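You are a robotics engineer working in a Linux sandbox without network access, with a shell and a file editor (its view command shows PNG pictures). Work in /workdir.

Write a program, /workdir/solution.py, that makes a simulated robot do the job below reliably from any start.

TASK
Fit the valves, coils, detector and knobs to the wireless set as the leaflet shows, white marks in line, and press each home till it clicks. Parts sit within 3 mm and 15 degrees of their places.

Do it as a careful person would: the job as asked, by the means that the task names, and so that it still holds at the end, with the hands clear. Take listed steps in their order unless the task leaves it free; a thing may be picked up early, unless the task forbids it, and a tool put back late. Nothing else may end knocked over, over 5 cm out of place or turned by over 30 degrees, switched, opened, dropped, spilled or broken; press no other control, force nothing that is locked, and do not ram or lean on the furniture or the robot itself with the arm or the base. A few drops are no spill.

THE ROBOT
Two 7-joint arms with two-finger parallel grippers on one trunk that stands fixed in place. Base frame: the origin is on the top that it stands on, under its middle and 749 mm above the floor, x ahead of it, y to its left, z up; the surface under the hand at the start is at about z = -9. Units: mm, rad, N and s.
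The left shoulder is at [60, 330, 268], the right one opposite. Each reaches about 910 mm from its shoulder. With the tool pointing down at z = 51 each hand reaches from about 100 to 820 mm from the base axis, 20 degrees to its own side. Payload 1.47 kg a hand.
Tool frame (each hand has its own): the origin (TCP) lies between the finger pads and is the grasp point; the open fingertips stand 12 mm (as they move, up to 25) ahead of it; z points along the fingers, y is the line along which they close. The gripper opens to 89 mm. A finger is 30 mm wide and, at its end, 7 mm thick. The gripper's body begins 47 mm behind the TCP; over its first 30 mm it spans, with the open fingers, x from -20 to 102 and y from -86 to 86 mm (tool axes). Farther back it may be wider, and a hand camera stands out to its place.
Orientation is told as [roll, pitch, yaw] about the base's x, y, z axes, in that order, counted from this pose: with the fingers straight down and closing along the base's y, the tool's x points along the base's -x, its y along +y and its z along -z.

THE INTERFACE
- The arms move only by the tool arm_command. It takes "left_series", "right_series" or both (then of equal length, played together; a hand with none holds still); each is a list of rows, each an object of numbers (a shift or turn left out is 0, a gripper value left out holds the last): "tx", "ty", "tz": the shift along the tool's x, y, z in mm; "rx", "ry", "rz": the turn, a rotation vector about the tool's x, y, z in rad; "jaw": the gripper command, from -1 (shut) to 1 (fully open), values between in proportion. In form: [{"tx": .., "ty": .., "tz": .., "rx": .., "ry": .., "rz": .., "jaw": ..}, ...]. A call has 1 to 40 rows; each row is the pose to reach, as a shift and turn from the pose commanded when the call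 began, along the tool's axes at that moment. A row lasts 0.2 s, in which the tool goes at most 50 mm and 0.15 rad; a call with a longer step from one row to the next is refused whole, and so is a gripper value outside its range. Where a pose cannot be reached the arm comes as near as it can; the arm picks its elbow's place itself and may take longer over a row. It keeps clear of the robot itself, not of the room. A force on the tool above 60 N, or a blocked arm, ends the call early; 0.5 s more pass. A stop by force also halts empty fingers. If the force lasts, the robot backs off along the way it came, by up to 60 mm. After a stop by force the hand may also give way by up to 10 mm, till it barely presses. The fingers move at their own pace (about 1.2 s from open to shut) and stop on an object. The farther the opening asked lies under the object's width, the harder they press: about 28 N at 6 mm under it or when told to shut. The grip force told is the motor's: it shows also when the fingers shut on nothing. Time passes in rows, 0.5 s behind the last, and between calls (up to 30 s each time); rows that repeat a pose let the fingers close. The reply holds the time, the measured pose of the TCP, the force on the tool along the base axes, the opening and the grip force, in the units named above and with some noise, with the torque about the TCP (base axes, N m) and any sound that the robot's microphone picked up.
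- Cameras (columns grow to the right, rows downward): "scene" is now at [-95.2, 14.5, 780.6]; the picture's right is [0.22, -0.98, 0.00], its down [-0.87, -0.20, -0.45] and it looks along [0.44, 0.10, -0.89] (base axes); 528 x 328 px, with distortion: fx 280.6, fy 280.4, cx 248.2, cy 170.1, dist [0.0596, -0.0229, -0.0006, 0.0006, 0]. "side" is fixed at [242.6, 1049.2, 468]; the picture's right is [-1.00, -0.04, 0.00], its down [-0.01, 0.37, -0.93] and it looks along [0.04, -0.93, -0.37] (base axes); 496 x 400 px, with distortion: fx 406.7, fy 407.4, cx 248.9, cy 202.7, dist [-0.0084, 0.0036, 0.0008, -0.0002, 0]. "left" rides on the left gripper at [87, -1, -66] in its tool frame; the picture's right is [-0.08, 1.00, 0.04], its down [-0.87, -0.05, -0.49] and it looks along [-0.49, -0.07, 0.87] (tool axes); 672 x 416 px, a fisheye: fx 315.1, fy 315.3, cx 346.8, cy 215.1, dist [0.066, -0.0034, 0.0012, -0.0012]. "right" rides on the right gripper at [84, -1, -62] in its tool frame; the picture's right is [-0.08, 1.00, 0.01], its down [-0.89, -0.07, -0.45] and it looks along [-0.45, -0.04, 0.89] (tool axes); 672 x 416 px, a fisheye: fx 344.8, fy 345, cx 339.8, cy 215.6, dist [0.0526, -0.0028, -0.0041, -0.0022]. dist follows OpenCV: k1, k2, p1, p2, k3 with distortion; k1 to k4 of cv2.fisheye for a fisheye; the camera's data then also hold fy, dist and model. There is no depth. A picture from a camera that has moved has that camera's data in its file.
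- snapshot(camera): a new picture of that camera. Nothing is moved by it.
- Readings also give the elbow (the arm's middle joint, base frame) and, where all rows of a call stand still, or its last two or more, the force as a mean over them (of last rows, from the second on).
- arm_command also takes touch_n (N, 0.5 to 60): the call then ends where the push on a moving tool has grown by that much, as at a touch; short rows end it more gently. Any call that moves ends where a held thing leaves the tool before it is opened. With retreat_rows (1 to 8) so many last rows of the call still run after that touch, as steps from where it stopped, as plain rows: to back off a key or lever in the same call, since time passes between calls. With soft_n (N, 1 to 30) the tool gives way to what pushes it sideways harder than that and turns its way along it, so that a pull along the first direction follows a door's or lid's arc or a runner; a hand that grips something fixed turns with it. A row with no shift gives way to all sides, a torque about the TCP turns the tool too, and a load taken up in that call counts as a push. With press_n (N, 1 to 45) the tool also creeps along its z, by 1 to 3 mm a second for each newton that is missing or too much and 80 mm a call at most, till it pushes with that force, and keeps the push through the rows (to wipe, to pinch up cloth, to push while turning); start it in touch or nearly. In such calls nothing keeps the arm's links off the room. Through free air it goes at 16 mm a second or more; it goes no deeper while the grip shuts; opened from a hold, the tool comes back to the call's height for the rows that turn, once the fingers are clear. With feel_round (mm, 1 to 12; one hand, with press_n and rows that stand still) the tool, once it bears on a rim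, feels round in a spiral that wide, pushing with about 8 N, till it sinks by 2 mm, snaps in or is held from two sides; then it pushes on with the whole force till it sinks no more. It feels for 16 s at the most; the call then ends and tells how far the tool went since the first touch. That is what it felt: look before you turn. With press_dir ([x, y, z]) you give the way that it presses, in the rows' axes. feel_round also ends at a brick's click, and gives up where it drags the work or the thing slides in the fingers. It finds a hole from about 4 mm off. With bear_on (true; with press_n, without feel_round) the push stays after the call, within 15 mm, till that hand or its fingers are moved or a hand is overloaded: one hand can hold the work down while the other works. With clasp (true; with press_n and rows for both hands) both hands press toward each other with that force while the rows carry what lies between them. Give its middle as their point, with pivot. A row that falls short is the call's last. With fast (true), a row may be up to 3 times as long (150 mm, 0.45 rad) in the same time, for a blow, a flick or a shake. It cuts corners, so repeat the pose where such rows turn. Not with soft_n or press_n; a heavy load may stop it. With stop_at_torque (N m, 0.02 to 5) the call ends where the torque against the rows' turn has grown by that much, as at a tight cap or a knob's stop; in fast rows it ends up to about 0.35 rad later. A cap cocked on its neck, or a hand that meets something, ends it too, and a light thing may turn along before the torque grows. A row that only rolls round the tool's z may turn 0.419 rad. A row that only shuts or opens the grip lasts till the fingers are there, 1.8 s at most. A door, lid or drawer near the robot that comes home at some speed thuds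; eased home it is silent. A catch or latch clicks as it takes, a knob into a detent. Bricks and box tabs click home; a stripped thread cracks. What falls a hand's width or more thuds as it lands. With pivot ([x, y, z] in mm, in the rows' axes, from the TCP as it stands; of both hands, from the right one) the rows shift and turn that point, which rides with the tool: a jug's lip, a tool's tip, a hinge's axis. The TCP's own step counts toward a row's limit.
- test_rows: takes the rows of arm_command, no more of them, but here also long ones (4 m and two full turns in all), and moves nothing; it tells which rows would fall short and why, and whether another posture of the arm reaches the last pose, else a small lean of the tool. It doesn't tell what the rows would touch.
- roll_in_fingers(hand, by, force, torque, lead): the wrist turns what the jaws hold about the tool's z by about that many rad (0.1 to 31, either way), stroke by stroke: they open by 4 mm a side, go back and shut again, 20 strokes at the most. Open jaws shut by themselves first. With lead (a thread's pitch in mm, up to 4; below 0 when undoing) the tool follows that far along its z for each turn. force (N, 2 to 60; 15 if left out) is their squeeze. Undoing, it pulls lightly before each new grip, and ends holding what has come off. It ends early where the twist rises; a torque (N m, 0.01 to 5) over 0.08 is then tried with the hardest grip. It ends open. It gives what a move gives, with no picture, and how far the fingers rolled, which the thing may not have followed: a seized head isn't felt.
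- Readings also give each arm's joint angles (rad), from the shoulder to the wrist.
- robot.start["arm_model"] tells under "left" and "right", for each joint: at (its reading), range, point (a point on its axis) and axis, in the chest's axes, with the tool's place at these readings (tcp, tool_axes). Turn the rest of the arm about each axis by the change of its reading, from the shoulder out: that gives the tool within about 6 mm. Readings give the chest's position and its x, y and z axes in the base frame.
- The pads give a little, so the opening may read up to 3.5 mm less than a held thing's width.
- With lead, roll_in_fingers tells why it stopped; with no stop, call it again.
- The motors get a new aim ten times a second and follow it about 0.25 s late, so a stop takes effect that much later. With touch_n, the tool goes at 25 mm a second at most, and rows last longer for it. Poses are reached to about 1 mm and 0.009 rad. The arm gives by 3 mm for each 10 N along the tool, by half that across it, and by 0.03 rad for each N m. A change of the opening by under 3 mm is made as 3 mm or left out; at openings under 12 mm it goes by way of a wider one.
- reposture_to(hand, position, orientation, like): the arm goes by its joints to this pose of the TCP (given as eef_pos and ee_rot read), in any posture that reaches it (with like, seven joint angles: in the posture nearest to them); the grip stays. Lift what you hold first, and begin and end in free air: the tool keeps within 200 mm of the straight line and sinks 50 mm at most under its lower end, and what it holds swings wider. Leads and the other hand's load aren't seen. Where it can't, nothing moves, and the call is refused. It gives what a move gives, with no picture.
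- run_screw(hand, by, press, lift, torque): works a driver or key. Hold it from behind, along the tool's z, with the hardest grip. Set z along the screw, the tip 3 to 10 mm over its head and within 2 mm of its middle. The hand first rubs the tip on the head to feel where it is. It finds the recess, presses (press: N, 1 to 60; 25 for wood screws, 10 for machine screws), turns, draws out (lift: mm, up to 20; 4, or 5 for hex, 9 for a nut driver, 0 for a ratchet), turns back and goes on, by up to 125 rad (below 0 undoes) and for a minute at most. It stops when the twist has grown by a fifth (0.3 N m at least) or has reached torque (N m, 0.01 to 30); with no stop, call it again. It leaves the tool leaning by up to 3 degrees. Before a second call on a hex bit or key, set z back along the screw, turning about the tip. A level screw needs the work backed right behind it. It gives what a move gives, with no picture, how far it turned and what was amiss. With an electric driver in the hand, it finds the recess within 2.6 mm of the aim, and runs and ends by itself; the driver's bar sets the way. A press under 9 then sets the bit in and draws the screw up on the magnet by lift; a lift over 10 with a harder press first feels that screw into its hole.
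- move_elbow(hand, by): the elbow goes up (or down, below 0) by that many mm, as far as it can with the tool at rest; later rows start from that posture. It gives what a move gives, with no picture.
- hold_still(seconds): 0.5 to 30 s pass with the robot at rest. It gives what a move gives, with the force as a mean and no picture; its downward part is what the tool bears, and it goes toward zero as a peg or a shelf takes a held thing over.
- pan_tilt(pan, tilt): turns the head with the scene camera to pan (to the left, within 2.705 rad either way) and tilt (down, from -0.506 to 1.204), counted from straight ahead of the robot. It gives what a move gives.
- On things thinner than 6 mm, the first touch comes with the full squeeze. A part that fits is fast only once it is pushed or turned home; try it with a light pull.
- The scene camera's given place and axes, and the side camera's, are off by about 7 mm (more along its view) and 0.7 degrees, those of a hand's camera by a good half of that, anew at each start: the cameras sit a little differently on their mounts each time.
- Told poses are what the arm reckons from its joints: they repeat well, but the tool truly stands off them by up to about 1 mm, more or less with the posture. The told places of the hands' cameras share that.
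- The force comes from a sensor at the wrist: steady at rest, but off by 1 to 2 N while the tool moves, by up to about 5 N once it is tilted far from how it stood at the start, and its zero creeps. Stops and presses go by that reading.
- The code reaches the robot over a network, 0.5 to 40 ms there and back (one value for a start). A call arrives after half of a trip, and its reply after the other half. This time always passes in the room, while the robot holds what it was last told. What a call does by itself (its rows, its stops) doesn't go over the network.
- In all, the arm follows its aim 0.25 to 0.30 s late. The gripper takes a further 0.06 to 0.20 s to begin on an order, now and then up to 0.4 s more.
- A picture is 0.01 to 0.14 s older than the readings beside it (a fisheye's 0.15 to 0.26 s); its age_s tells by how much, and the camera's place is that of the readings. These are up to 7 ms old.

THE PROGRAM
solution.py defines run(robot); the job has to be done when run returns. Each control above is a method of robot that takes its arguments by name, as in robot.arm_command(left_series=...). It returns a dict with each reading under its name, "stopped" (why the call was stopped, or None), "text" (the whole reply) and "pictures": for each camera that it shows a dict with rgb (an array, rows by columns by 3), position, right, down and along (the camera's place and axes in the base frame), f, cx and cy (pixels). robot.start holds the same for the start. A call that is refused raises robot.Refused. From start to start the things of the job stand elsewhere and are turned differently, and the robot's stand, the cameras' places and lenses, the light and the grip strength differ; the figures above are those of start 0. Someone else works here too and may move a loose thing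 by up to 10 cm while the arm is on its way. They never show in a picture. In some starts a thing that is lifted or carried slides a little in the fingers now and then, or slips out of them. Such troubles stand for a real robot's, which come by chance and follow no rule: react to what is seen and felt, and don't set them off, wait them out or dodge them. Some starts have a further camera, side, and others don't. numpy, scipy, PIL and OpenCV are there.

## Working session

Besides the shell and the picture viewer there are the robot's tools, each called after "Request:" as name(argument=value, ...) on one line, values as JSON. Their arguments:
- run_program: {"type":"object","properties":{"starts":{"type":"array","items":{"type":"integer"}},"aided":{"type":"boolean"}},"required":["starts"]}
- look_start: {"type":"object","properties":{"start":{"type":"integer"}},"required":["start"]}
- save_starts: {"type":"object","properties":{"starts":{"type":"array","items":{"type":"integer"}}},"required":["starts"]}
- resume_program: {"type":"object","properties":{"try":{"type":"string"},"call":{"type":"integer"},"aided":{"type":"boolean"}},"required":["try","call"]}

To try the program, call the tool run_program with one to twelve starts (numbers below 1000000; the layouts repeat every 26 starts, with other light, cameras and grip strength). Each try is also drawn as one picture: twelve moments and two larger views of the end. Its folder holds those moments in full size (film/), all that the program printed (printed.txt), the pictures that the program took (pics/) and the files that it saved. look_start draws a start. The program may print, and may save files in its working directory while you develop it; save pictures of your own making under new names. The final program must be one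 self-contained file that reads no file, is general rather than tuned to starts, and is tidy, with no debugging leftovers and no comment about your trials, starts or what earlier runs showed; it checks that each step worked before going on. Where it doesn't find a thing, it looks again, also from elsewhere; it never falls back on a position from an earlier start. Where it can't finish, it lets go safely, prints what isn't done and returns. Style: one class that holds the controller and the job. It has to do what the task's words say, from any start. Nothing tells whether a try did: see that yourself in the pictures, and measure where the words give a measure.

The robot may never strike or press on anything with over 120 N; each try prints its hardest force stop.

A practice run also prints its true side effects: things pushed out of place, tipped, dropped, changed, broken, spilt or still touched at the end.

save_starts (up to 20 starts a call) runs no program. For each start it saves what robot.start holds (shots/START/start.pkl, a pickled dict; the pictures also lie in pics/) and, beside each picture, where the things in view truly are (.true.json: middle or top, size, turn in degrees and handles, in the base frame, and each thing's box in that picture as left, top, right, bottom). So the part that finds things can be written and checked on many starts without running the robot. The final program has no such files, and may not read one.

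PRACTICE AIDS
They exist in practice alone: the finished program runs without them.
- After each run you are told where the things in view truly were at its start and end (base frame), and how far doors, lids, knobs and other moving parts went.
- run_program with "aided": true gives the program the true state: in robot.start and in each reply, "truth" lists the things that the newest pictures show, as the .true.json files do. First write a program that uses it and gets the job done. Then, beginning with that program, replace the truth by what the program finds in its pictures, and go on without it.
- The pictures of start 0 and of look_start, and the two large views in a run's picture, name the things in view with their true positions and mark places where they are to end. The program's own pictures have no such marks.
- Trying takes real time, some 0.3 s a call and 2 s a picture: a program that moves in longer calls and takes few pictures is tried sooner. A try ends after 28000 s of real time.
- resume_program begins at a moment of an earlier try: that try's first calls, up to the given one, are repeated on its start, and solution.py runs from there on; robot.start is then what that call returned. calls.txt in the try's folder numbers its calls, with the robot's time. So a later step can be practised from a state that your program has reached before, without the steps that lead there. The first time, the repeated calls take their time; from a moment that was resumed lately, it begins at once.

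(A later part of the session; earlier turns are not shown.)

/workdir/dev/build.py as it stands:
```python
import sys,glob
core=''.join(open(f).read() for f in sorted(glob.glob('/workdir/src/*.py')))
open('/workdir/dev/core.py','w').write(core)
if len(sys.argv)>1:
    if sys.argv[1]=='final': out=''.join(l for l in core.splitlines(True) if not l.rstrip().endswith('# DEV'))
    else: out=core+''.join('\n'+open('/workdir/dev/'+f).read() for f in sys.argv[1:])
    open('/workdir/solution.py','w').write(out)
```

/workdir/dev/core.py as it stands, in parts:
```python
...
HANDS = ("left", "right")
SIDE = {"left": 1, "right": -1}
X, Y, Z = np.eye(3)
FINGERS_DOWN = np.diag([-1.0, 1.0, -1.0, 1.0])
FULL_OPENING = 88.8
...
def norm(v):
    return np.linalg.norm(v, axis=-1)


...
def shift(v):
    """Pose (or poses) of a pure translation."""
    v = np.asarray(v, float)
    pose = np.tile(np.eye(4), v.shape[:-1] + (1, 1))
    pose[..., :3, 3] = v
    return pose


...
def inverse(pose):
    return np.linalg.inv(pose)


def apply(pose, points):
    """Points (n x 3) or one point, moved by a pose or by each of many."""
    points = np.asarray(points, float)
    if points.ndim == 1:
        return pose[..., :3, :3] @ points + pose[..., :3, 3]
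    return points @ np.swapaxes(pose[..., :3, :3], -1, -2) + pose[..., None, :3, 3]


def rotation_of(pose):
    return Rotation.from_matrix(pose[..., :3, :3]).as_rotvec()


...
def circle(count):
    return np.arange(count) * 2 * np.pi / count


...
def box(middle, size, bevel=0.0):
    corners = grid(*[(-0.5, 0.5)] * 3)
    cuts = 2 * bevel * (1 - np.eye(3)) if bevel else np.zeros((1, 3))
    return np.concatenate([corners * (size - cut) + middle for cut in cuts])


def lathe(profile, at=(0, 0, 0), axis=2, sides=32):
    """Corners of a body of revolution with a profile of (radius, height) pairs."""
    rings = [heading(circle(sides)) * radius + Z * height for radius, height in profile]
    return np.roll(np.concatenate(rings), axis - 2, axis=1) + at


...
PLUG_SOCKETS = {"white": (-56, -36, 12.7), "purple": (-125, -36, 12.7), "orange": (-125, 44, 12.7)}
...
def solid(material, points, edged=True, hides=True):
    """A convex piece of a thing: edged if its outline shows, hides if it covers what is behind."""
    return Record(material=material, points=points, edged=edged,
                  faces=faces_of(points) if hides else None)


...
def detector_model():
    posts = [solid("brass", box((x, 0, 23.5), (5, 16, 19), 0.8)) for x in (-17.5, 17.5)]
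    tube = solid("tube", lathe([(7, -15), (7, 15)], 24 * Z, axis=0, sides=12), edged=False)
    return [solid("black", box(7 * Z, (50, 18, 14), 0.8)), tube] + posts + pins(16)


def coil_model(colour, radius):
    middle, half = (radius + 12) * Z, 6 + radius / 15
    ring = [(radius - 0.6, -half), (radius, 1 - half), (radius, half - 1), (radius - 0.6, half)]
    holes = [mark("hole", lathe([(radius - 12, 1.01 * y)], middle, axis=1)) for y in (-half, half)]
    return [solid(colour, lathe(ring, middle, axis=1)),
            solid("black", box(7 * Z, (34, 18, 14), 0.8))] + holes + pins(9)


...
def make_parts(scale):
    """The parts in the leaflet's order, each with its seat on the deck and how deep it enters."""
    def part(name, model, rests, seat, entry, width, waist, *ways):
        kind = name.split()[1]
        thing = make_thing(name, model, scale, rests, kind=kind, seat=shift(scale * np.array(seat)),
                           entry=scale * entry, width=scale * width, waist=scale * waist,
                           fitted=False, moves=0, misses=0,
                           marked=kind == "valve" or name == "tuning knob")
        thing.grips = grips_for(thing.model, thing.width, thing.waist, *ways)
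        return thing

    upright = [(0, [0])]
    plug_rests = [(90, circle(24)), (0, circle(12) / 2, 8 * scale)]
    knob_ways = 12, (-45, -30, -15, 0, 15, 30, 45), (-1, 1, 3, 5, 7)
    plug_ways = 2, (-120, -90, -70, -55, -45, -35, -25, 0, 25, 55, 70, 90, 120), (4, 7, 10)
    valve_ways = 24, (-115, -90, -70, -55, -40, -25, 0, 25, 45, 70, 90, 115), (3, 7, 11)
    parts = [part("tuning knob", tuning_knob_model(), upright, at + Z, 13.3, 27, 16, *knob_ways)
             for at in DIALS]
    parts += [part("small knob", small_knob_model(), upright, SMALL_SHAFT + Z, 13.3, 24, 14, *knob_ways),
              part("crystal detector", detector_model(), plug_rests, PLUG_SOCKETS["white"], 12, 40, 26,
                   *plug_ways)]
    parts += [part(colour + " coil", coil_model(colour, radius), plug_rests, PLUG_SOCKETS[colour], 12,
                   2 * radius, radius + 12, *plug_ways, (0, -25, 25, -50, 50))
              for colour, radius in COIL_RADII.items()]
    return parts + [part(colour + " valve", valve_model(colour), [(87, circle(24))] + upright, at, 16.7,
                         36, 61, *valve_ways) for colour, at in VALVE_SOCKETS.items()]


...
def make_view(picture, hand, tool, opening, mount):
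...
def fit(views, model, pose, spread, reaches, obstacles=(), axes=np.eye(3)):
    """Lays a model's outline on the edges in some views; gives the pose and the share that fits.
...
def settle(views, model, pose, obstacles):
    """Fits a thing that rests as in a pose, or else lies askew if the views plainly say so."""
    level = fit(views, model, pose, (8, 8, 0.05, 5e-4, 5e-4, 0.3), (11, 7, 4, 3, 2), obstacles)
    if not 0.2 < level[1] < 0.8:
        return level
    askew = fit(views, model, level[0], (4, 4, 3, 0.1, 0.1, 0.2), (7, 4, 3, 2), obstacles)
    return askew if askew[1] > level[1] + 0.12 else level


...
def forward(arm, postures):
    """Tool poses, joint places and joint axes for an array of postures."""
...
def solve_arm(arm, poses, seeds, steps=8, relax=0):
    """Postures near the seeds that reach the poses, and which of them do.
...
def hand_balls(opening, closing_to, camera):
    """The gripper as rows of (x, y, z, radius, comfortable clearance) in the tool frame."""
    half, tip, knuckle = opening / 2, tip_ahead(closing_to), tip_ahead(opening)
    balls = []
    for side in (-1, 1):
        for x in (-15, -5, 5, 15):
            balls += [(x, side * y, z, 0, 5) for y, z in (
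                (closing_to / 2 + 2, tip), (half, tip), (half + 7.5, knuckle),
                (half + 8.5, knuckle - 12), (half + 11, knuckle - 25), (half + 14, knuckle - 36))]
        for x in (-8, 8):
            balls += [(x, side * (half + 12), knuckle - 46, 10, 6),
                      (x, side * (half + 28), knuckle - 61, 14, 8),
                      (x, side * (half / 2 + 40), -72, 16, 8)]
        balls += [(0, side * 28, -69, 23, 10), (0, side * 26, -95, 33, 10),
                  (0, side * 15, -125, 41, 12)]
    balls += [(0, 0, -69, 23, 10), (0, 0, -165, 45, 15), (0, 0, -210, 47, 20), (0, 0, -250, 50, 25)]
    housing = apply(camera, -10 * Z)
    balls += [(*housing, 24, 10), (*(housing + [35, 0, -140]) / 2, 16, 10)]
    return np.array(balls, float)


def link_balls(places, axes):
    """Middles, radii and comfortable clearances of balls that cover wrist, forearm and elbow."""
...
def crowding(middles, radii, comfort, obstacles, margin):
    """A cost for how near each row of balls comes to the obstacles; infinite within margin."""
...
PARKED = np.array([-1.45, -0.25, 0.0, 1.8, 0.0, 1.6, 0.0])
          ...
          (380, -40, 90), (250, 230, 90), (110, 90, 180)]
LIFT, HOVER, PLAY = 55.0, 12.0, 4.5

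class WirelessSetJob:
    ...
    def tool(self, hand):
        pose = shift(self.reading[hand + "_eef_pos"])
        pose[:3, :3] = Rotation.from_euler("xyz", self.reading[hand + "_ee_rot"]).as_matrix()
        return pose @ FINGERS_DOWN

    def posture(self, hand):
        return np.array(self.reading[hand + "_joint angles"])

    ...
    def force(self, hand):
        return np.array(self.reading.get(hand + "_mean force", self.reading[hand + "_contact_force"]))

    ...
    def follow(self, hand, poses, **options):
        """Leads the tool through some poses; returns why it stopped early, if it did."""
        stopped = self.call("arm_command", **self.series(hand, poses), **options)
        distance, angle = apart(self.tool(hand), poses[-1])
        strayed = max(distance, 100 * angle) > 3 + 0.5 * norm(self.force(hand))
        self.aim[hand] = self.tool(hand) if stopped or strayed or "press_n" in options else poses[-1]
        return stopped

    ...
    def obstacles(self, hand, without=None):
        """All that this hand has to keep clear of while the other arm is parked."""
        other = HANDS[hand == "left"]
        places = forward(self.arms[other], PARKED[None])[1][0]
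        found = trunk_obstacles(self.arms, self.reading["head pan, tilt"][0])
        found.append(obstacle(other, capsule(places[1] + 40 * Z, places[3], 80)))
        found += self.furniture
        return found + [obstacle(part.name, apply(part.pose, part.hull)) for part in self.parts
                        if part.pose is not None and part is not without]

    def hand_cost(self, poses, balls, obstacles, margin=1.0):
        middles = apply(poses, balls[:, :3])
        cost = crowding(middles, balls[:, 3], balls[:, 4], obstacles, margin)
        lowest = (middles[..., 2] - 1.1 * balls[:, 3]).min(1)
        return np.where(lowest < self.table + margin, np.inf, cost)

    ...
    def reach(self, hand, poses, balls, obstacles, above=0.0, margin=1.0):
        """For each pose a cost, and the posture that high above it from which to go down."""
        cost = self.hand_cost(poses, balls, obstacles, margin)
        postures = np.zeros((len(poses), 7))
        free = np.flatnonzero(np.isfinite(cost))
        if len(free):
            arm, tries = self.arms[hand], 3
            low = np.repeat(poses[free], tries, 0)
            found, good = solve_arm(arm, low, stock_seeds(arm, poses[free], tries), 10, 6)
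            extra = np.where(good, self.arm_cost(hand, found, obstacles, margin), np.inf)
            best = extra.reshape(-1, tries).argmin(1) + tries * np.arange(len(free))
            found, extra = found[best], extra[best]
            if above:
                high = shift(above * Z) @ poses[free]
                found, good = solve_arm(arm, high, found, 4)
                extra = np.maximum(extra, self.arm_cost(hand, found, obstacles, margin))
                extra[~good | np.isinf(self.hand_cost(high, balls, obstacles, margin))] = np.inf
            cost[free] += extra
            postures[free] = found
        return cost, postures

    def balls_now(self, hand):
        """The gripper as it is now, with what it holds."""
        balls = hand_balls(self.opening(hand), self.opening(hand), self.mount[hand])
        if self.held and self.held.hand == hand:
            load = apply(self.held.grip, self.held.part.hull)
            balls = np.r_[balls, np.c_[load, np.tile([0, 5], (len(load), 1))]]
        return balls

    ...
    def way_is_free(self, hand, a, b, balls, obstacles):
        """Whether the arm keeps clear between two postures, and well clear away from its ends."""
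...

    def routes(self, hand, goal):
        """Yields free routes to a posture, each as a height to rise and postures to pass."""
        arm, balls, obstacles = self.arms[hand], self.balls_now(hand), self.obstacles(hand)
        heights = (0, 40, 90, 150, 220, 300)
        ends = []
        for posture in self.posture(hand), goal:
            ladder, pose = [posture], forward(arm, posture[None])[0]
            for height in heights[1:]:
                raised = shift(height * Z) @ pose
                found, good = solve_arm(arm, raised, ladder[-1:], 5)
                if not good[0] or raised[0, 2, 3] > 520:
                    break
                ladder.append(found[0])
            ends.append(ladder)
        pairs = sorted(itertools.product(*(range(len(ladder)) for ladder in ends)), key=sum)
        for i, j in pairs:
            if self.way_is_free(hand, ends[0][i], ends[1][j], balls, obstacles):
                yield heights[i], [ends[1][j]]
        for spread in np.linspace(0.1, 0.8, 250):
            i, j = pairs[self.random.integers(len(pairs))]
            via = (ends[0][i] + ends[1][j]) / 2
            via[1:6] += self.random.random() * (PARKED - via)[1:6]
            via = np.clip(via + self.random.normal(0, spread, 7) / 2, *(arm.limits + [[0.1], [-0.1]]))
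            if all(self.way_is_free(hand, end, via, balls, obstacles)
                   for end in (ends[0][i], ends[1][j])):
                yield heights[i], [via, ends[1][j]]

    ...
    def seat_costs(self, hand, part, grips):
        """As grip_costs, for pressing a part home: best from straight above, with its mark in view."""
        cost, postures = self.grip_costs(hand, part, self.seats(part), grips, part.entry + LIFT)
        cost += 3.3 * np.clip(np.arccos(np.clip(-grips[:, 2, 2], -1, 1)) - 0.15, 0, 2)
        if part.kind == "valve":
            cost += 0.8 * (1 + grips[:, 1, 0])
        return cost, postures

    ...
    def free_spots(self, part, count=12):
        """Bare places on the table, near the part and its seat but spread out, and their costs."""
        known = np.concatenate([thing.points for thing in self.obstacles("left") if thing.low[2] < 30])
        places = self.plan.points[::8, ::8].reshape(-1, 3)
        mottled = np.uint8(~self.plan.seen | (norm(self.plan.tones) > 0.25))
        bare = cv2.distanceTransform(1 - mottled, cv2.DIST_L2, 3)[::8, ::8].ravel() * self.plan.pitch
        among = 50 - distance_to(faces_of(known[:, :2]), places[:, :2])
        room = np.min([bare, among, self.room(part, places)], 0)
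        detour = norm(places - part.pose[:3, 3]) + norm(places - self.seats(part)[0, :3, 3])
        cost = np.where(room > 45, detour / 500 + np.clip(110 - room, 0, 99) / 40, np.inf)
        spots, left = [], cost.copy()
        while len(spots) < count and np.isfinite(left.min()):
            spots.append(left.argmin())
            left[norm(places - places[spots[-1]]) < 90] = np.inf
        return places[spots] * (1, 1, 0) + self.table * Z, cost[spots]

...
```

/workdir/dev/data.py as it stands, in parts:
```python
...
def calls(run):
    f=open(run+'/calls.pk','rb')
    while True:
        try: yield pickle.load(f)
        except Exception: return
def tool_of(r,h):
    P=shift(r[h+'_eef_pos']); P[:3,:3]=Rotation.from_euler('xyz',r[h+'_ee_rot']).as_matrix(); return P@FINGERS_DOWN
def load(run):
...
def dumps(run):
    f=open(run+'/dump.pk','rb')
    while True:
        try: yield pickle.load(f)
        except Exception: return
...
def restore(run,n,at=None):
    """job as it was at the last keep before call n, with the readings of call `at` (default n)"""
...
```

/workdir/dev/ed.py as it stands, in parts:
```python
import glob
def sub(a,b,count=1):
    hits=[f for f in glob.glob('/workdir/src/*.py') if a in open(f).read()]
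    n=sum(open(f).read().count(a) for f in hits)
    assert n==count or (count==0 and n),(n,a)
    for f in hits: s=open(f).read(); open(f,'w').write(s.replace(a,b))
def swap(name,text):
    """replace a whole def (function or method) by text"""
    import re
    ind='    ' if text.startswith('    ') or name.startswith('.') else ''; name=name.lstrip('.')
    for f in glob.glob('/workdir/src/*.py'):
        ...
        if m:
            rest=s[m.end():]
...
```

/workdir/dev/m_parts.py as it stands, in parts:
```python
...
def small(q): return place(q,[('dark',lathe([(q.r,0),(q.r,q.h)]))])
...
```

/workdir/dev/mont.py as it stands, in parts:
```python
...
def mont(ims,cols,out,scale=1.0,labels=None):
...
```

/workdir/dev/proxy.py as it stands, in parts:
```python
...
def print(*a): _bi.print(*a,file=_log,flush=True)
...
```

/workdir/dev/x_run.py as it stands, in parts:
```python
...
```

View /workdir/runs/013_start139/film.png

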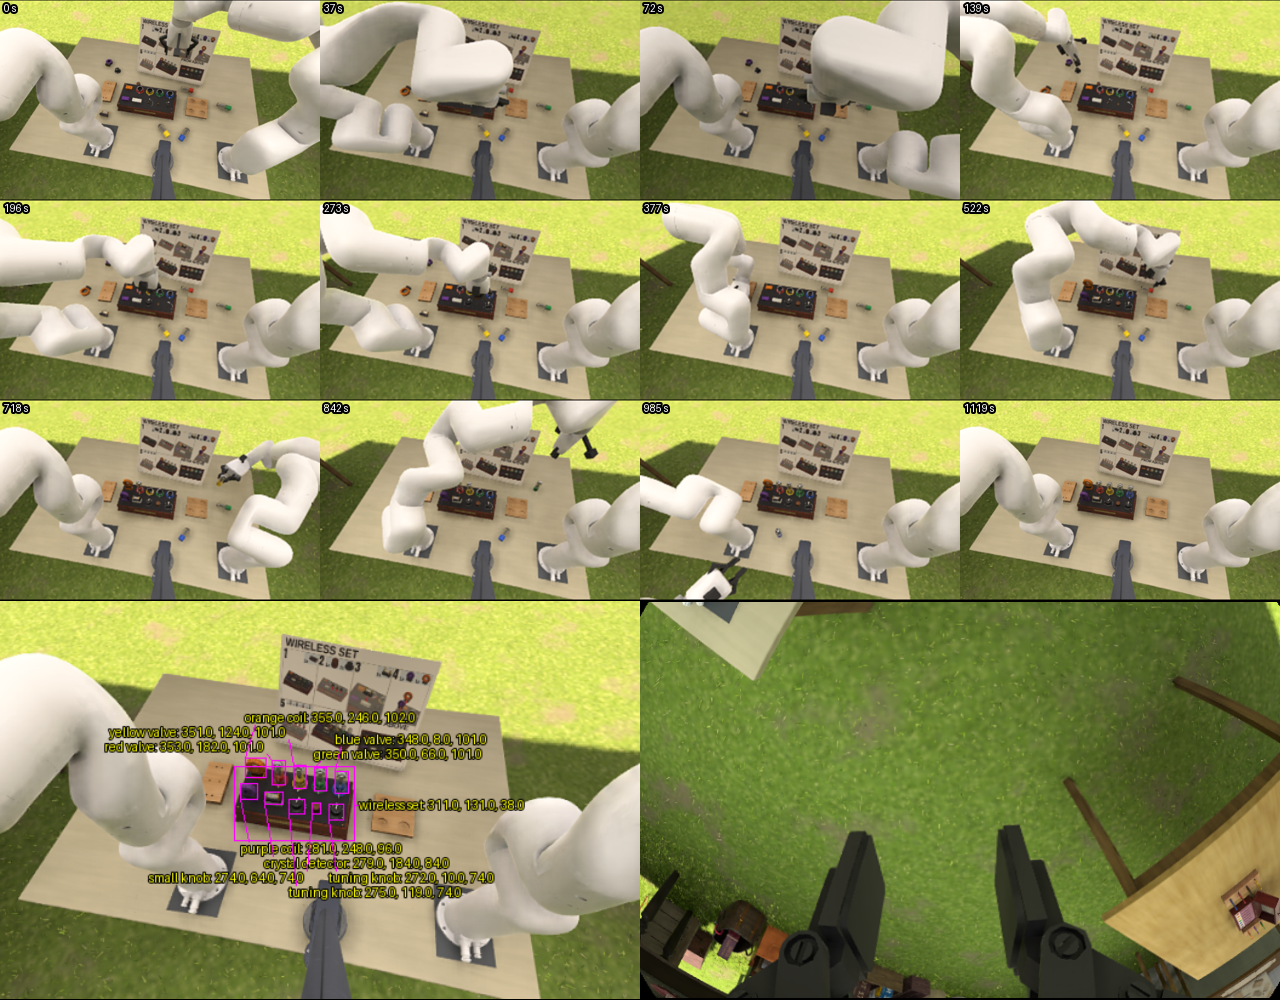

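```bash
cd /workdir/dev; sed -n 250,255p ../runs/013_start139/calls.txt; grep -c REFUSED <(head -n $(grep -n "#254 " ../runs/013_start139/log.txt | cut -d: -f1) ../runs/013_start139/log.txt); cat > ../solution.py <<'EOF'
import numpy as np
def run(robot):
    down=np.array([-0.906,0,0.423])
    def go(d,hand='left',v=down):
        r=robot.arm_command(**{hand+'_series':[dict(zip(('tx','ty','tz'),(v*d).tolist()))]*3})
        print(r['left_eef_pos'],r['left_contact_force'],r['left_moment'],r['stopped']); return r
    for i in range(10):
        r=go(1.2)
        if abs(r['left_contact_force'][2])>10: break
    robot.snapshot(camera='side'); robot.snapshot(camera='left')
    for i in range(4): go(45)
    try: robot.reposture_to(hand='right',position=[330,200,230],orientation=[1.57,-1.57,0]); robot.hold_still(seconds=.5); robot.snapshot(camera='right')
    except robot.Refused as e: print(e)
    robot.snapshot(camera='side')
EOF
```

```text
250 358.2 s arm_command
251 359.2 s hold_still
252 359.2 s snapshot
253 360.0 s arm_command
254 362.2 s arm_command
255 363.1 s arm_command
0
```

```bash
cd /workdir; sed -i '/reposture_to/d;/except robot.Refused/d' solution.py; cat solution.py | tail -4
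```

```text
        if abs(r['left_contact_force'][2])>10: break
    robot.snapshot(camera='side'); robot.snapshot(camera='left')
    for i in range(4): go(45)
    robot.snapshot(camera='side')
```

Request:
resume_program(try="013_start139", call=254)

```text
start 139: the program ran to its end; ended at 371 s after 12 calls; force stops 5, the hardest at 112 N; side effects: the hand isn't clear of wireless detector; picture: runs/014_start139/film.png
truly, at the start (base frame, mm): wireless set middle [311.0, 131.0, 38.0], turned -92.0 degrees; green valve middle [346.0, -305.0, 15.0], turned -180.0 degrees; red valve middle [432.0, -92.0, 15.0], turned -176.0 degrees; blue valve middle [146.0, -94.0, 15.0], turned 72.0 degrees; yellow valve middle [149.0, 16.0, 15.0], turned 147.0 degrees; orange coil middle [334.0, 519.0, 8.0], turned -109.0 degrees; purple coil middle [570.0, 452.0, 8.0], turned 86.0 degrees; crystal detector middle [194.0, 361.0, 8.0], turned 84.0 degrees; tuning knob middle [166.0, 488.0, 11.0], turned 147.0 degrees; small knob middle [428.0, 214.0, 11.0], turned -6.0 degrees; tuning knob middle [519.0, 375.0, 11.0], turned 72.0 degrees; leaflet middle [608.0, 18.0, 136.0], turned -98.0 degrees; valve block middle [321.0, -156.0, 5.0], turned -92.0 degrees
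truly, at the end (base frame, mm): wireless set middle [311.0, 131.0, 38.0], turned -92.0 degrees; green valve middle [346.0, -305.0, 15.0], turned -180.0 degrees; red valve middle [432.0, -92.0, 15.0], turned -176.0 degrees; blue valve middle [146.0, -94.0, 15.0], turned 72.0 degrees; yellow valve middle [149.0, 16.0, 15.0], turned 147.0 degrees; orange coil middle [334.0, 519.0, 8.0], turned -109.0 degrees; purple coil middle [570.0, 452.0, 8.0], turned 86.0 degrees; crystal detector middle [180.0, 407.0, 8.0], turned 85.0 degrees; tuning knob middle [272.0, 10.0, 74.0], turned -91.0 degrees; small knob middle [274.0, 64.0, 74.0], turned -10.0 degrees; tuning knob middle [275.0, 118.0, 74.0], turned -92.0 degrees; coil block middle [347.0, 389.0, 9.0], turned -89.0 degrees
[209.2, 404.9, 33.5] [-0.3, 0.3, 1.6] [0.01, -0.11, 0.04] None
[208.9, 404.7, 32.8] [-1.3, 0.2, 4.4] [0.02, -0.38, 0.03] None
[208.8, 405.1, 31.9] [-3.2, -0.6, 7.9] [0.03, -0.7, -0.05] None
[208.7, 405.1, 31.4] [-3.4, -0.4, 9.4] [0.03, -0.85, -0.04] None
[208.7, 405.0, 30.7] [-4.2, -0.8, 13.1] [0.02, -1.21, -0.09] None
[210.7, 404.2, 27.1] [0.7, 0.3, 0.2] [-0.01, 0.05, 0.02] stopped in row 2 (left hand): the force on the tool passed its limit at 76 N (the readings are from after the stop); the commanded pose is now the measured one
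[210.8, 403.9, 24.7] [1.7, 0.1, 2.4] [0.05, 0.05, 0.0] stopped in row 2 (left hand): the force on the tool passed its limit at 79 N (the readings are from after the stop); the commanded pose is now the measured one
[210.5, 404.8, 24.7] [-0.5, 0.0, 3.1] [-0.01, 0.08, 0.14] stopped in row 2 (left hand): the force on the tool passed its limit at 112 N (the readings are from after the stop); the commanded pose is now the measured one
[210.7, 404.7, 24.7] [0.6, -0.1, -0.1] [0.02, 0.06, -0.03] stopped in row 2 (left hand): the force on the tool passed its limit at 97 N (the readings are from after the stop); the commanded pose is now the measured one
```

```bash
cd /workdir/dev; python3 build.py proxy.py x_run.py; ls ../runs/014_start139/pics; cat > tmp.py <<'EOF'
from data import *
import json
ims=[]
f=sorted(glob.glob('../runs/014_start139/pics/*side.png')); print(f)
j,p=restore('013_start139',254)
def draw(f,T,b,z=5):
    c=json.load(open(f[:-3]+'json')); im=cv2.imread(f); R=np.array([c['right'],c['down'],c['along']])
    def pr(P): l=(P-c['position'])@R.T; return l[...,:2]/l[...,2:]*c['f']+(c['cx'],c['cy']),l[...,2]
    u,d=pr(apply(T,b[:,:3])); m=pr(apply(T,(0,0,-90)))[0].astype(int); h=int(170*c['f']/d.mean()); z=220/h
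    im=cv2.warpAffine(im,np.array([[z,0,220-z*m[0]],[0,z,220-z*m[1]]]),(440,440),flags=cv2.INTER_CUBIC)
    for uu,dd,r in zip(u,d,b[:,3]):
        if r>20: cv2.circle(im,tuple(((uu-m)*z+220).astype(int)),int(r*c['f']/dd*z),(0,200,0),1)
    cv2.circle(im,tuple(((pr(apply(T,(-56,0,-83)))[0]-m)*z+220).astype(int)),3,(0,0,255),-1); return im
ims.append(draw(f[-2],j.tool('left'),j.balls_now('left')))
for s in (0,10):
    st=pickle.load(open(f'../shots/{s}/start.pkl','rb')); ims.append(draw(f'../shots/{s}/pics/000_side.png',tool_of(st,'left'),hand_balls(88,88,j.mount['left'])))
cv2.imwrite('../v/a.png',np.hstack(ims))
EOF
python3 tmp.py
```

```text
296_side.json
296_side.png
297_left.json
297_left.png
302_side.json
302_side.png
['../runs/014_start139/pics/296_side.png', '../runs/014_start139/pics/302_side.png']
```

View /workdir/v/a.png

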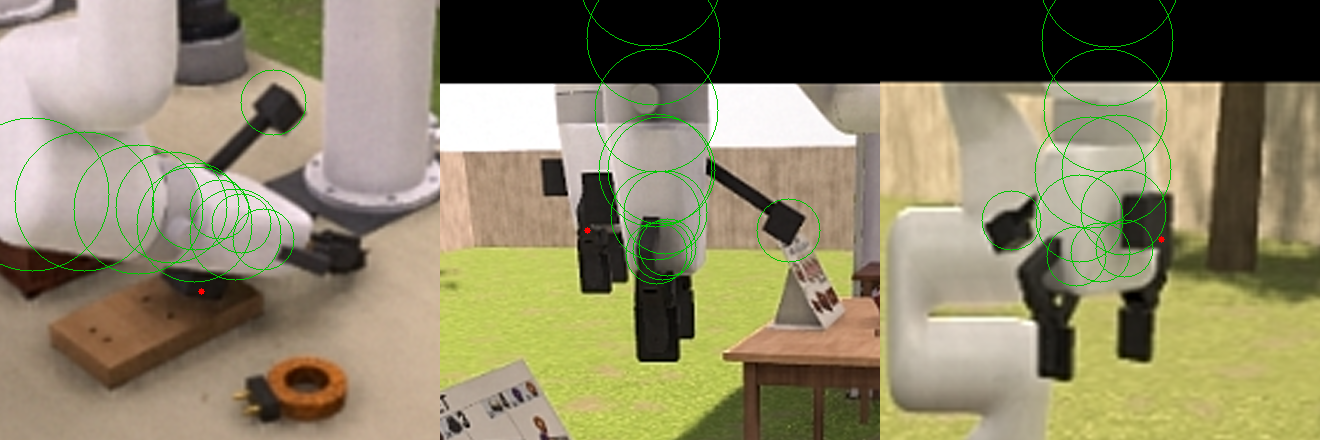

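```bash
cd /workdir/dev; cat > tmp.py <<'EOF'
from data import *
import json
ims=[]
for s in range(28):
    f=f'../shots/{s}/pics/000_side.png'
    if not os.path.exists(f): continue
    st=pickle.load(open(f'../shots/{s}/start.pkl','rb')); c=json.load(open(f[:-3]+'json')); R=np.array([c['right'],c['down'],c['along']])
    def pr(P): l=(P-c['position'])@R.T; return l[...,:2]/l[...,2:]*c['f']+(c['cx'],c['cy']),l[...,2]
    for hd in HANDS:
        T=tool_of(st,hd); m,d=pr(apply(T,(0,0,-90))); z=80/(125*c['f']/d); im=cv2.imread(f)
        if not(0<m[0]<im.shape[1] and 10<m[1]<im.shape[0]): continue
        im=cv2.warpAffine(im,np.array([[z,0,80-z*m[0]],[0,z,80-z*m[1]]]),(160,160),flags=cv2.INTER_CUBIC)
        u=(pr(apply(T,box((-44,0,-103),(24,44,40))))[0]-m)*z+80
        for q in cv2.convexHull(u.astype(np.int32))[:,0]: cv2.circle(im,tuple(q),1,(0,0,255),-1)
        cv2.putText(im,f'{s}{hd[0]}',(2,155),0,.45,(255,0,0)); ims.append(im)
mont(ims,9,'../v/a.png'); print(len(ims))
EOF
python3 tmp.py
```

```text
48
```

View /workdir/v/a.png

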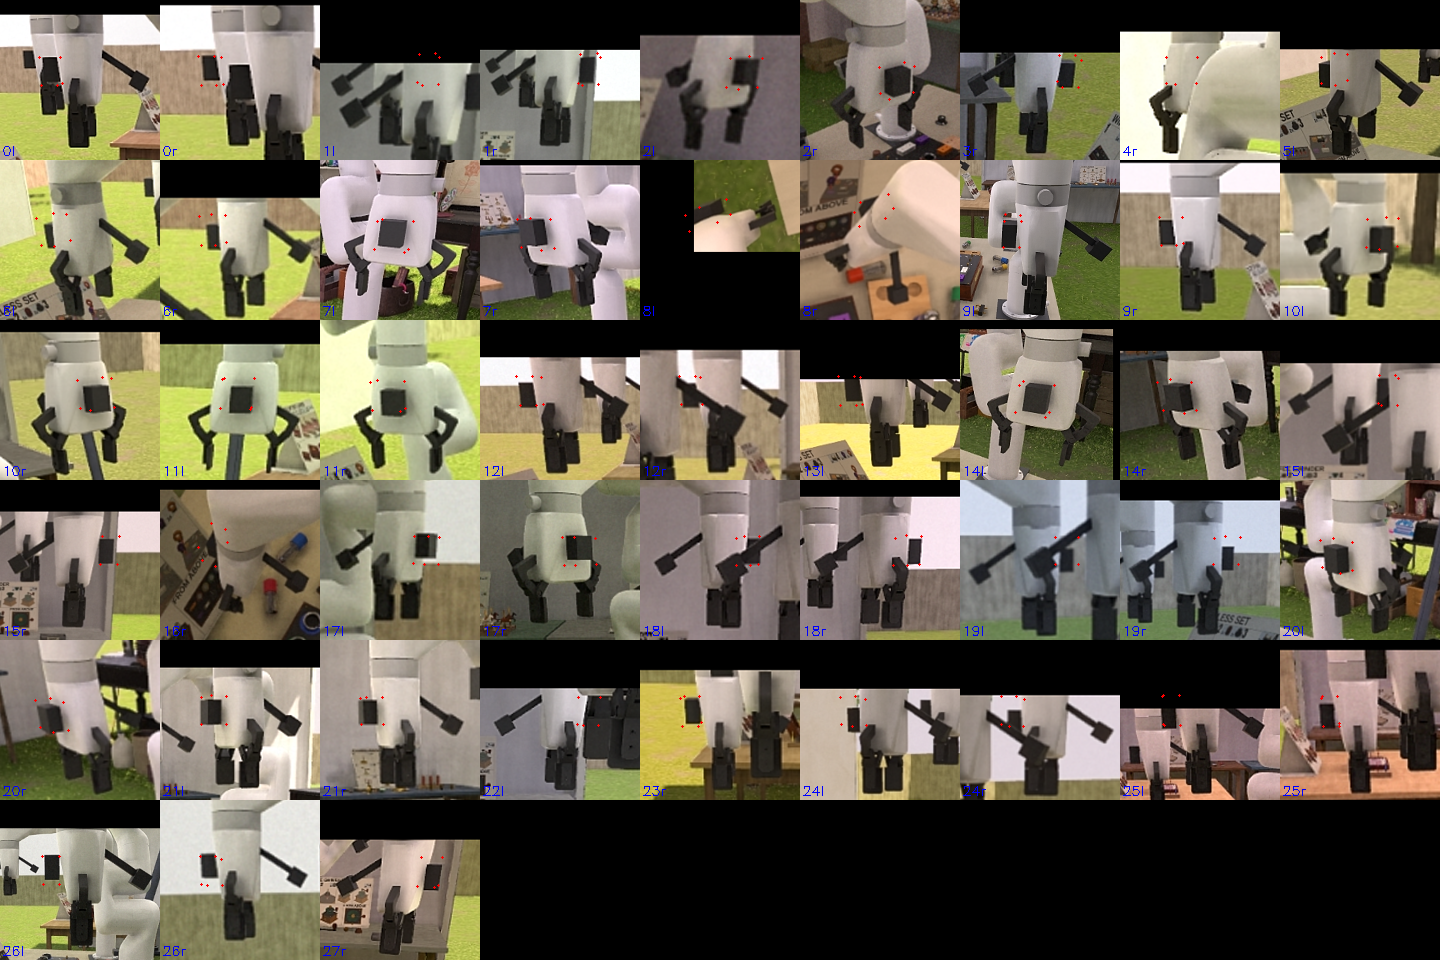

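```bash
cd /workdir/dev
cat > tmp.py <<'EOF'
from ed import *
sub("""        balls += [(0, side * 28, -69, 23, 10), (0, side * 26, -95, 33, 10),
                  (0, side * 15, -125, 41, 12)]
    balls += [(0, 0, -69, 23, 10), (0, 0, -165, 45, 15), (0, 0, -210, 47, 20), (0, 0, -250, 50, 25)]
""","""        balls += [(0, side * 28, -69, 23, 10), (0, side * 26, -95, 33, 10), (0, side * 15, -125, 41, 12),
                  (-56, side * 15, -88, 6, 8), (-56, side * 15, -119, 6, 8)]
    balls += [(0, 0, -69, 23, 10), (-42, 0, -104, 20, 8), (0, 0, -165, 45, 15), (0, 0, -210, 47, 20),
              (0, 0, -250, 50, 25)]
""")
sub("> 3 + 0.5 * norm(self.force(hand))","> 3 + 1.2 * norm(self.force(hand))")
swap('.arm_cost','''    def link_cost(self, hand, postures, obstacles, margin=1.0):
        """A cost for how near the links come to things; infinite where they would touch."""
        middles, radii, comfort = link_balls(*forward(self.arms[hand], postures)[1:])
        cost = crowding(middles, radii, comfort, [thing for thing in obstacles if thing.name != hand], margin)
        return np.where((middles[..., 2] - radii).min(1) < self.table + 10, np.inf, cost)

    def posture_cost(self, hand, postures):
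        """A cost for awkward postures; infinite where the arm would meet itself or the other arm."""
        arm, other = self.arms[hand], self.arms[OTHER[hand]]
        tool, places, axes = forward(arm, postures)
        middles, radii, _ = link_balls(places, axes)
        camera = (tool @ self.mount[hand])[:, None, :3, 3]
        body = np.concatenate([apply(tool, np.outer((-250, -190, -130), Z)), places[:, 5:6]], 1)
        own_gap, other_gap = (norm((body - some.points[0])[..., :2]).min(1) for some in (arm, other))
        camera_gap = np.min([norm((camera[:, 0] - some.points[0])[:, :2]) for some in (arm, other)], 0)
        room = np.minimum(postures - arm.limits[0], arm.limits[1] - postures)
        cost = 2 * (np.clip(1 - room / 0.2, 0, 1) ** 2).sum(1)
        cost += 3 * np.clip([-0.7, 0.9, 0.4] - postures[:, 1::2], 0, 0.8).sum(1)
        cost += 0.3 * postures[:, 2] ** 2 + 0.1 * postures[:, 4] ** 2
        cost += np.clip([170 - own_gap, 230 - other_gap, 125 - camera_gap], 0, None).sum(0) / 20
        for failed_hand, failed in self.mishaps:
            cost += 3 * (failed_hand == hand) * np.exp(-(norm(postures - failed) / 0.5) ** 2)
        cramped = (own_gap < 125) | (other_gap < 160) | (postures[:, 3] > 2.95)
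        return np.where(cramped | ((norm(middles - camera) - radii).min(1) < 25), np.inf, cost)

    def arm_cost(self, hand, postures, obstacles, margin=1.0):
        return self.link_cost(hand, postures, obstacles, margin) + self.posture_cost(hand, postures)
''')
sub('SIDE = {"left": 1, "right": -1}\n','SIDE = {"left": 1, "right": -1}\nOTHER = {"left": "right", "right": "left"}\n')
sub('HANDS[hand == "left"]','OTHER[hand]',0)
swap('.way_is_free','''    def way_is_free(self, hand, a, b, balls, obstacles, least):
        """Whether the arm keeps so far clear between two postures, and farther away from its ends."""
        postures = np.linspace(a, b, int(max(abs(b - a) * [40, 40, 30, 30, 20, 20, 8])) + 3)
        poses = forward(self.arms[hand], postures)[0]
        gone = norm(postures[:, None] - [a, b]).min(1)
        margin = np.minimum(least + 70 * gone, 38)
        return (poses[:, 2, 3].max() < 580 and poses[:, 0, 3].min() > poses[[0, -1], 0, 3].min(initial=0) - 30
                and np.isfinite(self.hand_cost(poses, balls, obstacles, margin)).all()
                and np.isfinite(self.link_cost(hand, postures, obstacles, margin / 2)).all()
                and np.isfinite(self.posture_cost(hand, postures))[gone > 0.2].all())

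    def ladder(self, hand, posture, balls, obstacles):
        """A posture and those straight above it, as far as the tool is free to rise."""
        arm, rungs = self.arms[hand], [posture]
        pose = forward(arm, posture[None])[0]
        while len(rungs) < 8 and pose[0, 2, 3] < 480:
            pose = shift(RUNG * Z) @ pose
            found, good = solve_arm(arm, pose, rungs[-1:], 5)
            cost = self.hand_cost(pose, balls, obstacles, -2) + self.link_cost(hand, found, obstacles, 0)
            if not good[0] or np.isinf(cost[0]):
                break
            rungs.append(found[0])
        return rungs
''')
swap('.routes','''    def routes(self, hand, goal):
        """Yields free routes to a posture, each as a height to rise and postures to pass."""
        arm, balls, obstacles = self.arms[hand], self.balls_now(hand), self.obstacles(hand)
        ladders = [self.ladder(hand, end, balls, obstacles) for end in (self.posture(hand), goal)]
        for least in 14, 0:
            trees = [[(RUNG * i, [rung]) for i, rung in enumerate(ladder)] for ladder in ladders]
            for (rise, a), (_, b) in sorted(itertools.product(*trees), key=lambda pair: pair[0][0] + pair[1][0]):
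                if self.way_is_free(hand, a[0], b[0], balls, obstacles, least):
                    yield rise, b
            for spread in np.linspace(0.03, 0.5, 300):
                (rise, a), (drop, b) = (tree[self.random.integers(len(tree))] for tree in trees)
                via = a[-1] + self.random.random() * (b[-1] - a[-1])
                via[1:6] += self.random.random() * (PARKED - via)[1:6]
                via = np.clip(via + self.random.normal(0, spread, 7), *(arm.limits + [[0.1], [-0.1]]))
                if (not self.way_is_free(hand, via, via, balls, obstacles, 30)
                        or self.posture_cost(hand, via[None])[0] > 2 + 10 * spread):
                    continue
                from_a, from_b = (self.way_is_free(hand, end[-1], via, balls, obstacles, least) for end in (a, b))
                if from_a and from_b:
                    yield rise, a[1:] + [via] + b[::-1]
                trees[0] += [(rise, a + [via])] * bool(from_a and len(a) < 10 * spread)
                trees[1] += [(drop, b + [via])] * bool(from_b and len(b) < 10 * spread)
''')
sub("LIFT, HOVER, PLAY = 55.0, 12.0, 4.5","LIFT, RUNG, HOVER, PLAY = 55.0, 40.0, 12.0, 4.5")
sub("plug_rests = [(90, circle(24)), (0, circle(12) / 2, 8 * scale)]","in_block = [(0, circle(12) / 2, 8 * scale)]")
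sub('''detector_model(), plug_rests, PLUG_SOCKETS["white"], 12, 40, 26,
                   *plug_ways)]''','''detector_model(), [(90, circle(24))] + in_block,
                   PLUG_SOCKETS["white"], 12, 40, 26, *plug_ways)]''')
sub('''coil_model(colour, radius), plug_rests, PLUG_SOCKETS[colour], 12,
                   2 * radius''','''coil_model(colour, radius), [(91.2, circle(24))] + in_block,
                   PLUG_SOCKETS[colour], 12, 2 * radius''')
sub("        cost = np.where(room > 45, detour / 500 + np.clip(110 - room, 0, 99) / 40, np.inf)",
"""        cramped = np.clip([110 - room, 0.6 * (260 - places[:, 0])], 0, None).sum(0)
        cost = np.where(room > 45, detour / 500 + cramped / 40, np.inf)""")
sub("cost += 0.8 * (1 + grips[:, 1, 0])","cost += 1.5 * (1 + grips[:, 1, 0])")
sub("    return askew if askew[1] > level[1] + 0.12 else level","""    sunk = apply(level[0], model[0].points)[:, 2].min() - apply(askew[0], np.concatenate([piece.points for piece in model]))[:, 2].min()
    return askew if askew[1] > level[1] + 0.12 and sunk < 2 else level""")
EOF
python3 tmp.py; python3 build.py proxy.py x_run.py
cat > t19.py <<'EOF'
from data import *
import re
np.set_printoptions(precision=1)
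# in-hand swing estimate vs truth tilt
for run in sorted(glob.glob(f'/workdir/runs/{sys.argv[1]}*')):
    DD={d[1]:d for d in dumps(run) if d[0]=='grip' and re.search(sys.argv[2],d[5])}; P=None; o=[]
    for i,(nm,kw,r) in enumerate(calls(run)):
        if isinstance(r,dict) and 'left_eef_pos' in r: last=r
        if i not in DD: continue
        _,n,hand,tool,cam,name,was,pose,deck,sc=DD[i]; P=P or {p.name:p for p in make_parts(sc)}; p=P[name]
        pic=dict(r['pictures'][hand]); pic['rgb']=cv2.imdecode(pic['rgb'],1); v=make_view(pic,hand,tool,last[hand+'_gripper_width'],inverse(tool)@cam)
        t=[t for t in r.get('truth') or [] if t['name']==name]
        m=[solid('black',lathe([(.1,0)],p.waist*Z),False,False)]+p.model
        q,sh=fit([v],m,was,(0.15,0.5,0.15,0.001,0.03,0.001),(8,5,3),axes=tool[:3,:3])
        sw=np.degrees(rotation_of(inverse(was)@q))[0]
        print(run[-3:],n,name[:8],f'lean {np.degrees(np.arccos(-(inverse(tool)@was)[2,2])):.0f} tilt true {t and t[0]["tilt"]} was {np.degrees(np.arccos(was[2,2])):.1f} new {np.degrees(np.arccos(q[2,2])):.1f} sw {sw:.1f} sh {sh:.2f}',t and apply(q,p.middle)-t[0]['centre'])
EOF
OMP_NUM_THREADS=1 python3 t19.py 013 'coil|detec'
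```

```text
131 210 crystal  lean 25 tilt true 91 was 90.3 new 91.4 sw 1.1 sh 0.78 [ 2.3 -0.6  1. ]
131 214 crystal  lean 25 tilt true 1 was 0.1 new 0.7 sw 0.8 sh 0.46 [ 1.2 -0.7  4.3]
131 217 crystal  lean 25 tilt true 2 was 0.3 new 0.4 sw 0.2 sh 0.83 [-1.4 -0.6  0.8]
131 250 purple c lean 25 tilt true 91 was 90.1 new 89.5 sw -0.7 sh 0.91 [-0.4  0.6  1.1]
131 254 purple c lean 25 tilt true 1 was 0.3 new 0.6 sw -0.9 sh 0.94 [ 0.9 -0.8  1.7]
131 257 purple c lean 25 tilt true 1 was 0.1 new 0.8 sw -0.9 sh 0.92 [ 0.7 -0.5  1.5]
131 280 orange c lean 55 tilt true 91 was 90.0 new 89.5 sw -0.5 sh 0.96 [ 1.2 -1.6  1.2]
131 285 orange c lean 55 tilt true 1 was 0.2 new 0.8 sw -1.0 sh 0.90 [ 1.  -0.6  1.4]
131 288 orange c lean 55 tilt true 1 was 0.4 new 0.7 sw -0.9 sh 0.83 [ 0.9 -0.6  1. ]
132 241 crystal  lean 25 tilt true 90 was 89.8 new 90.6 sw 0.8 sh 0.83 [ 1.3  1.  -0.4]
132 244 crystal  lean 25 tilt true 0 was 0.1 new 0.1 sw 0.0 sh 0.86 [ 0.6  0.5 -0.3]
132 247 crystal  lean 25 tilt true 0 was 0.4 new 0.4 sw 0.1 sh 0.84 [ 0.2  0.1 -0.1]
132 280 purple c lean 45 tilt true 91 was 89.9 new 89.9 sw 0.1 sh 0.96 [ 1.1 -0.8 -1. ]
132 284 purple c lean 45 tilt true 1 was 0.1 new 0.3 sw -0.4 sh 0.85 [ 0.4  0.2 -0. ]
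132 287 purple c lean 45 tilt true 1 was 0.1 new 0.2 sw -0.3 sh 0.83 [ 1.4  0.3 -0.2]
132 313 orange c lean 50 tilt true 91 was 89.8 new 89.5 sw -0.3 sh 0.95 [0.6 1.  0.2]
132 318 orange c lean 50 tilt true 1 was 0.1 new 0.3 sw -0.3 sh 0.87 [ 0.7  0.  -0.1]
132 321 orange c lean 50 tilt true 1 was 0.1 new 0.4 sw -0.3 sh 0.82 [-0.1 -0.1  0.3]
133 203 crystal  lean 90 tilt true 90 was 90.0 new 88.9 sw -1.1 sh 0.68 [-0.6 -0.1  0. ]
133 208 crystal  lean 90 tilt true 90 was 90.2 new 90.9 sw 0.7 sh 0.74 [ 0.2 -0.8  0.1]
133 227 crystal  lean 25 tilt true 90 was 90.0 new 90.3 sw 0.3 sh 0.85 [-0.4  0.4 -0.2]
133 232 crystal  lean 25 tilt true 0 was 0.2 new 0.3 sw -0.1 sh 0.82 [0.4 0.5 0.7]
133 235 crystal  lean 25 tilt true 0 was 0.2 new 0.4 sw -0.2 sh 0.83 [-0.2  0.   0.7]
133 278 purple c lean 55 tilt true 91 was 90.0 new 90.8 sw 0.8 sh 0.81 [-1.3  0.2  0.9]
133 291 purple c lean 54 tilt true 2 was 0.2 new 0.2 sw 0.4 sh 0.70 [0.  0.4 1.2]
133 294 purple c lean 54 tilt true 3 was 0.3 new 0.4 sw 0.1 sh 0.70 [-0.2  0.1  0.3]
133 437 orange c lean 59 tilt true 91 was 89.9 new 89.6 sw -0.3 sh 0.94 [-0.2  0.8  1. ]
133 441 orange c lean 59 tilt true 1 was 0.1 new 0.3 sw -0.3 sh 0.87 [0.9 0.4 1.1]
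133 444 orange c lean 59 tilt true 1 was 0.3 new 0.4 sw 0.3 sh 0.88 [0.2 0.1 0.9]
133 488 orange c lean 90 tilt true 91 was 90.0 new 89.1 sw -0.9 sh 0.46 [-0.8 -0.8  0. ]
133 493 orange c lean 90 tilt true 92 was 90.0 new 90.1 sw 0.1 sh 0.87 [-0.1  1.6 -0.8]
133 514 orange c lean 25 tilt true 91 was 89.9 new 90.2 sw 0.3 sh 0.94 [-0.8  1.1  0.5]
133 519 orange c lean 25 tilt true 1 was 0.2 new 0.1 sw -0.2 sh 0.92 [-1.2 -0.4  0.7]
133 522 orange c lean 25 tilt true 1 was 0.2 new 0.3 sw -0.4 sh 0.96 [-0.8  0.   0.9]
135 253 crystal  lean 35 tilt true 89 was 90.1 new 89.9 sw -0.2 sh 0.87 [-1.4  0.2  0.6]
135 257 crystal  lean 35 tilt true 2 was 0.3 new 0.7 sw -0.6 sh 0.79 [-0.  -1.7  0.6]
135 260 crystal  lean 35 tilt true 2 was 0.3 new 0.9 sw -0.6 sh 0.77 [-0.3 -1.   0.8]
135 282 purple c lean 45 tilt true 88 was 90.0 new 89.9 sw -0.1 sh 0.52 [-1.8  0.5  1. ]
135 288 purple c lean 45 tilt true 5 was 0.2 new 0.1 sw 0.1 sh 0.42 [ 1.4 -1.6 -0.7]
135 291 purple c lean 45 tilt true 5 was 0.3 new 0.3 sw 0.0 sh 0.50 [ 1.4 -1.5 -0.8]
135 311 orange c lean 35 tilt true 91 was 90.0 new 89.9 sw -0.1 sh 0.96 [-0.1  0.  -0.1]
135 316 orange c lean 35 tilt true 1 was 0.1 new 0.9 sw -0.8 sh 0.81 [-0.1 -0.1 -0.3]
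135 319 orange c lean 35 tilt true 1 was 0.4 new 0.3 sw -0.1 sh 0.35 [ 0.3 -0.7 -0.4]
137 240 crystal  lean 90 tilt true 90 was 90.0 new 91.2 sw 1.2 sh 0.79 [1.3 0.8 0.4]
137 253 crystal  lean 90 tilt true 1 was 0.1 new 0.0 sw 0.1 sh 0.85 [ 0.7 -0.1 -0.7]
137 256 crystal  lean 90 tilt true 1 was 0.1 new 0.3 sw 0.3 sh 0.84 [ 0.4  0.  -0.4]
137 284 purple c lean 45 tilt true 91 was 90.1 new 90.2 sw 0.2 sh 0.96 [1.  0.3 0.3]
137 287 purple c lean 45 tilt true 1 was 0.3 new 0.4 sw -0.6 sh 0.91 [ 0.4 -0.1  0.8]
137 290 purple c lean 45 tilt true 1 was 0.2 new 0.9 sw -0.7 sh 0.92 [ 0.3 -0.5  1. ]
137 316 orange c lean 25 tilt true 91 was 90.2 new 90.0 sw -0.2 sh 0.95 [ 1.  -0.4  1.2]
137 320 orange c lean 25 tilt true 1 was 0.1 new 0.8 sw -0.8 sh 0.92 [0.8 0.3 0.9]
137 323 orange c lean 25 tilt true 1 was 0.1 new 0.6 sw -0.6 sh 0.86 [0.8 0.7 0.7]
139 284 crystal  lean 35 tilt true 91 was 90.0 new 91.7 sw 1.7 sh 0.85 [1.2 0.3 0.9]
139 289 crystal  lean 35 tilt true 1 was 0.2 new 0.4 sw 0.6 sh 0.76 [0.3 0.2 2.3]
139 292 crystal  lean 35 tilt true 1 was 0.2 new 0.3 sw 0.5 sh 0.88 [0.5 0.5 1.4]
139 313 purple c lean 55 tilt true 91 was 90.0 new 88.9 sw -1.1 sh 0.74 [-0.3  1.2  1.3]
139 317 purple c lean 55 tilt true 1 was 0.1 new 1.5 sw 1.6 sh 0.77 [1.1 1.5 0.6]
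139 320 purple c lean 55 tilt true 1 was 0.4 new 0.5 sw 0.4 sh 0.52 [0.4 0.4 1.4]
139 346 orange c lean 25 tilt true 91 was 89.9 new 90.3 sw 0.4 sh 0.96 [-0.9 -0.2  1.4]
139 350 orange c lean 25 tilt true 1 was 0.2 new 0.3 sw 0.1 sh 0.87 [ 0.2 -0.1  1.8]
139 353 orange c lean 25 tilt true 1 was 0.2 new 0.3 sw 0.1 sh 0.78 [0.1 0.2 1.8]
```

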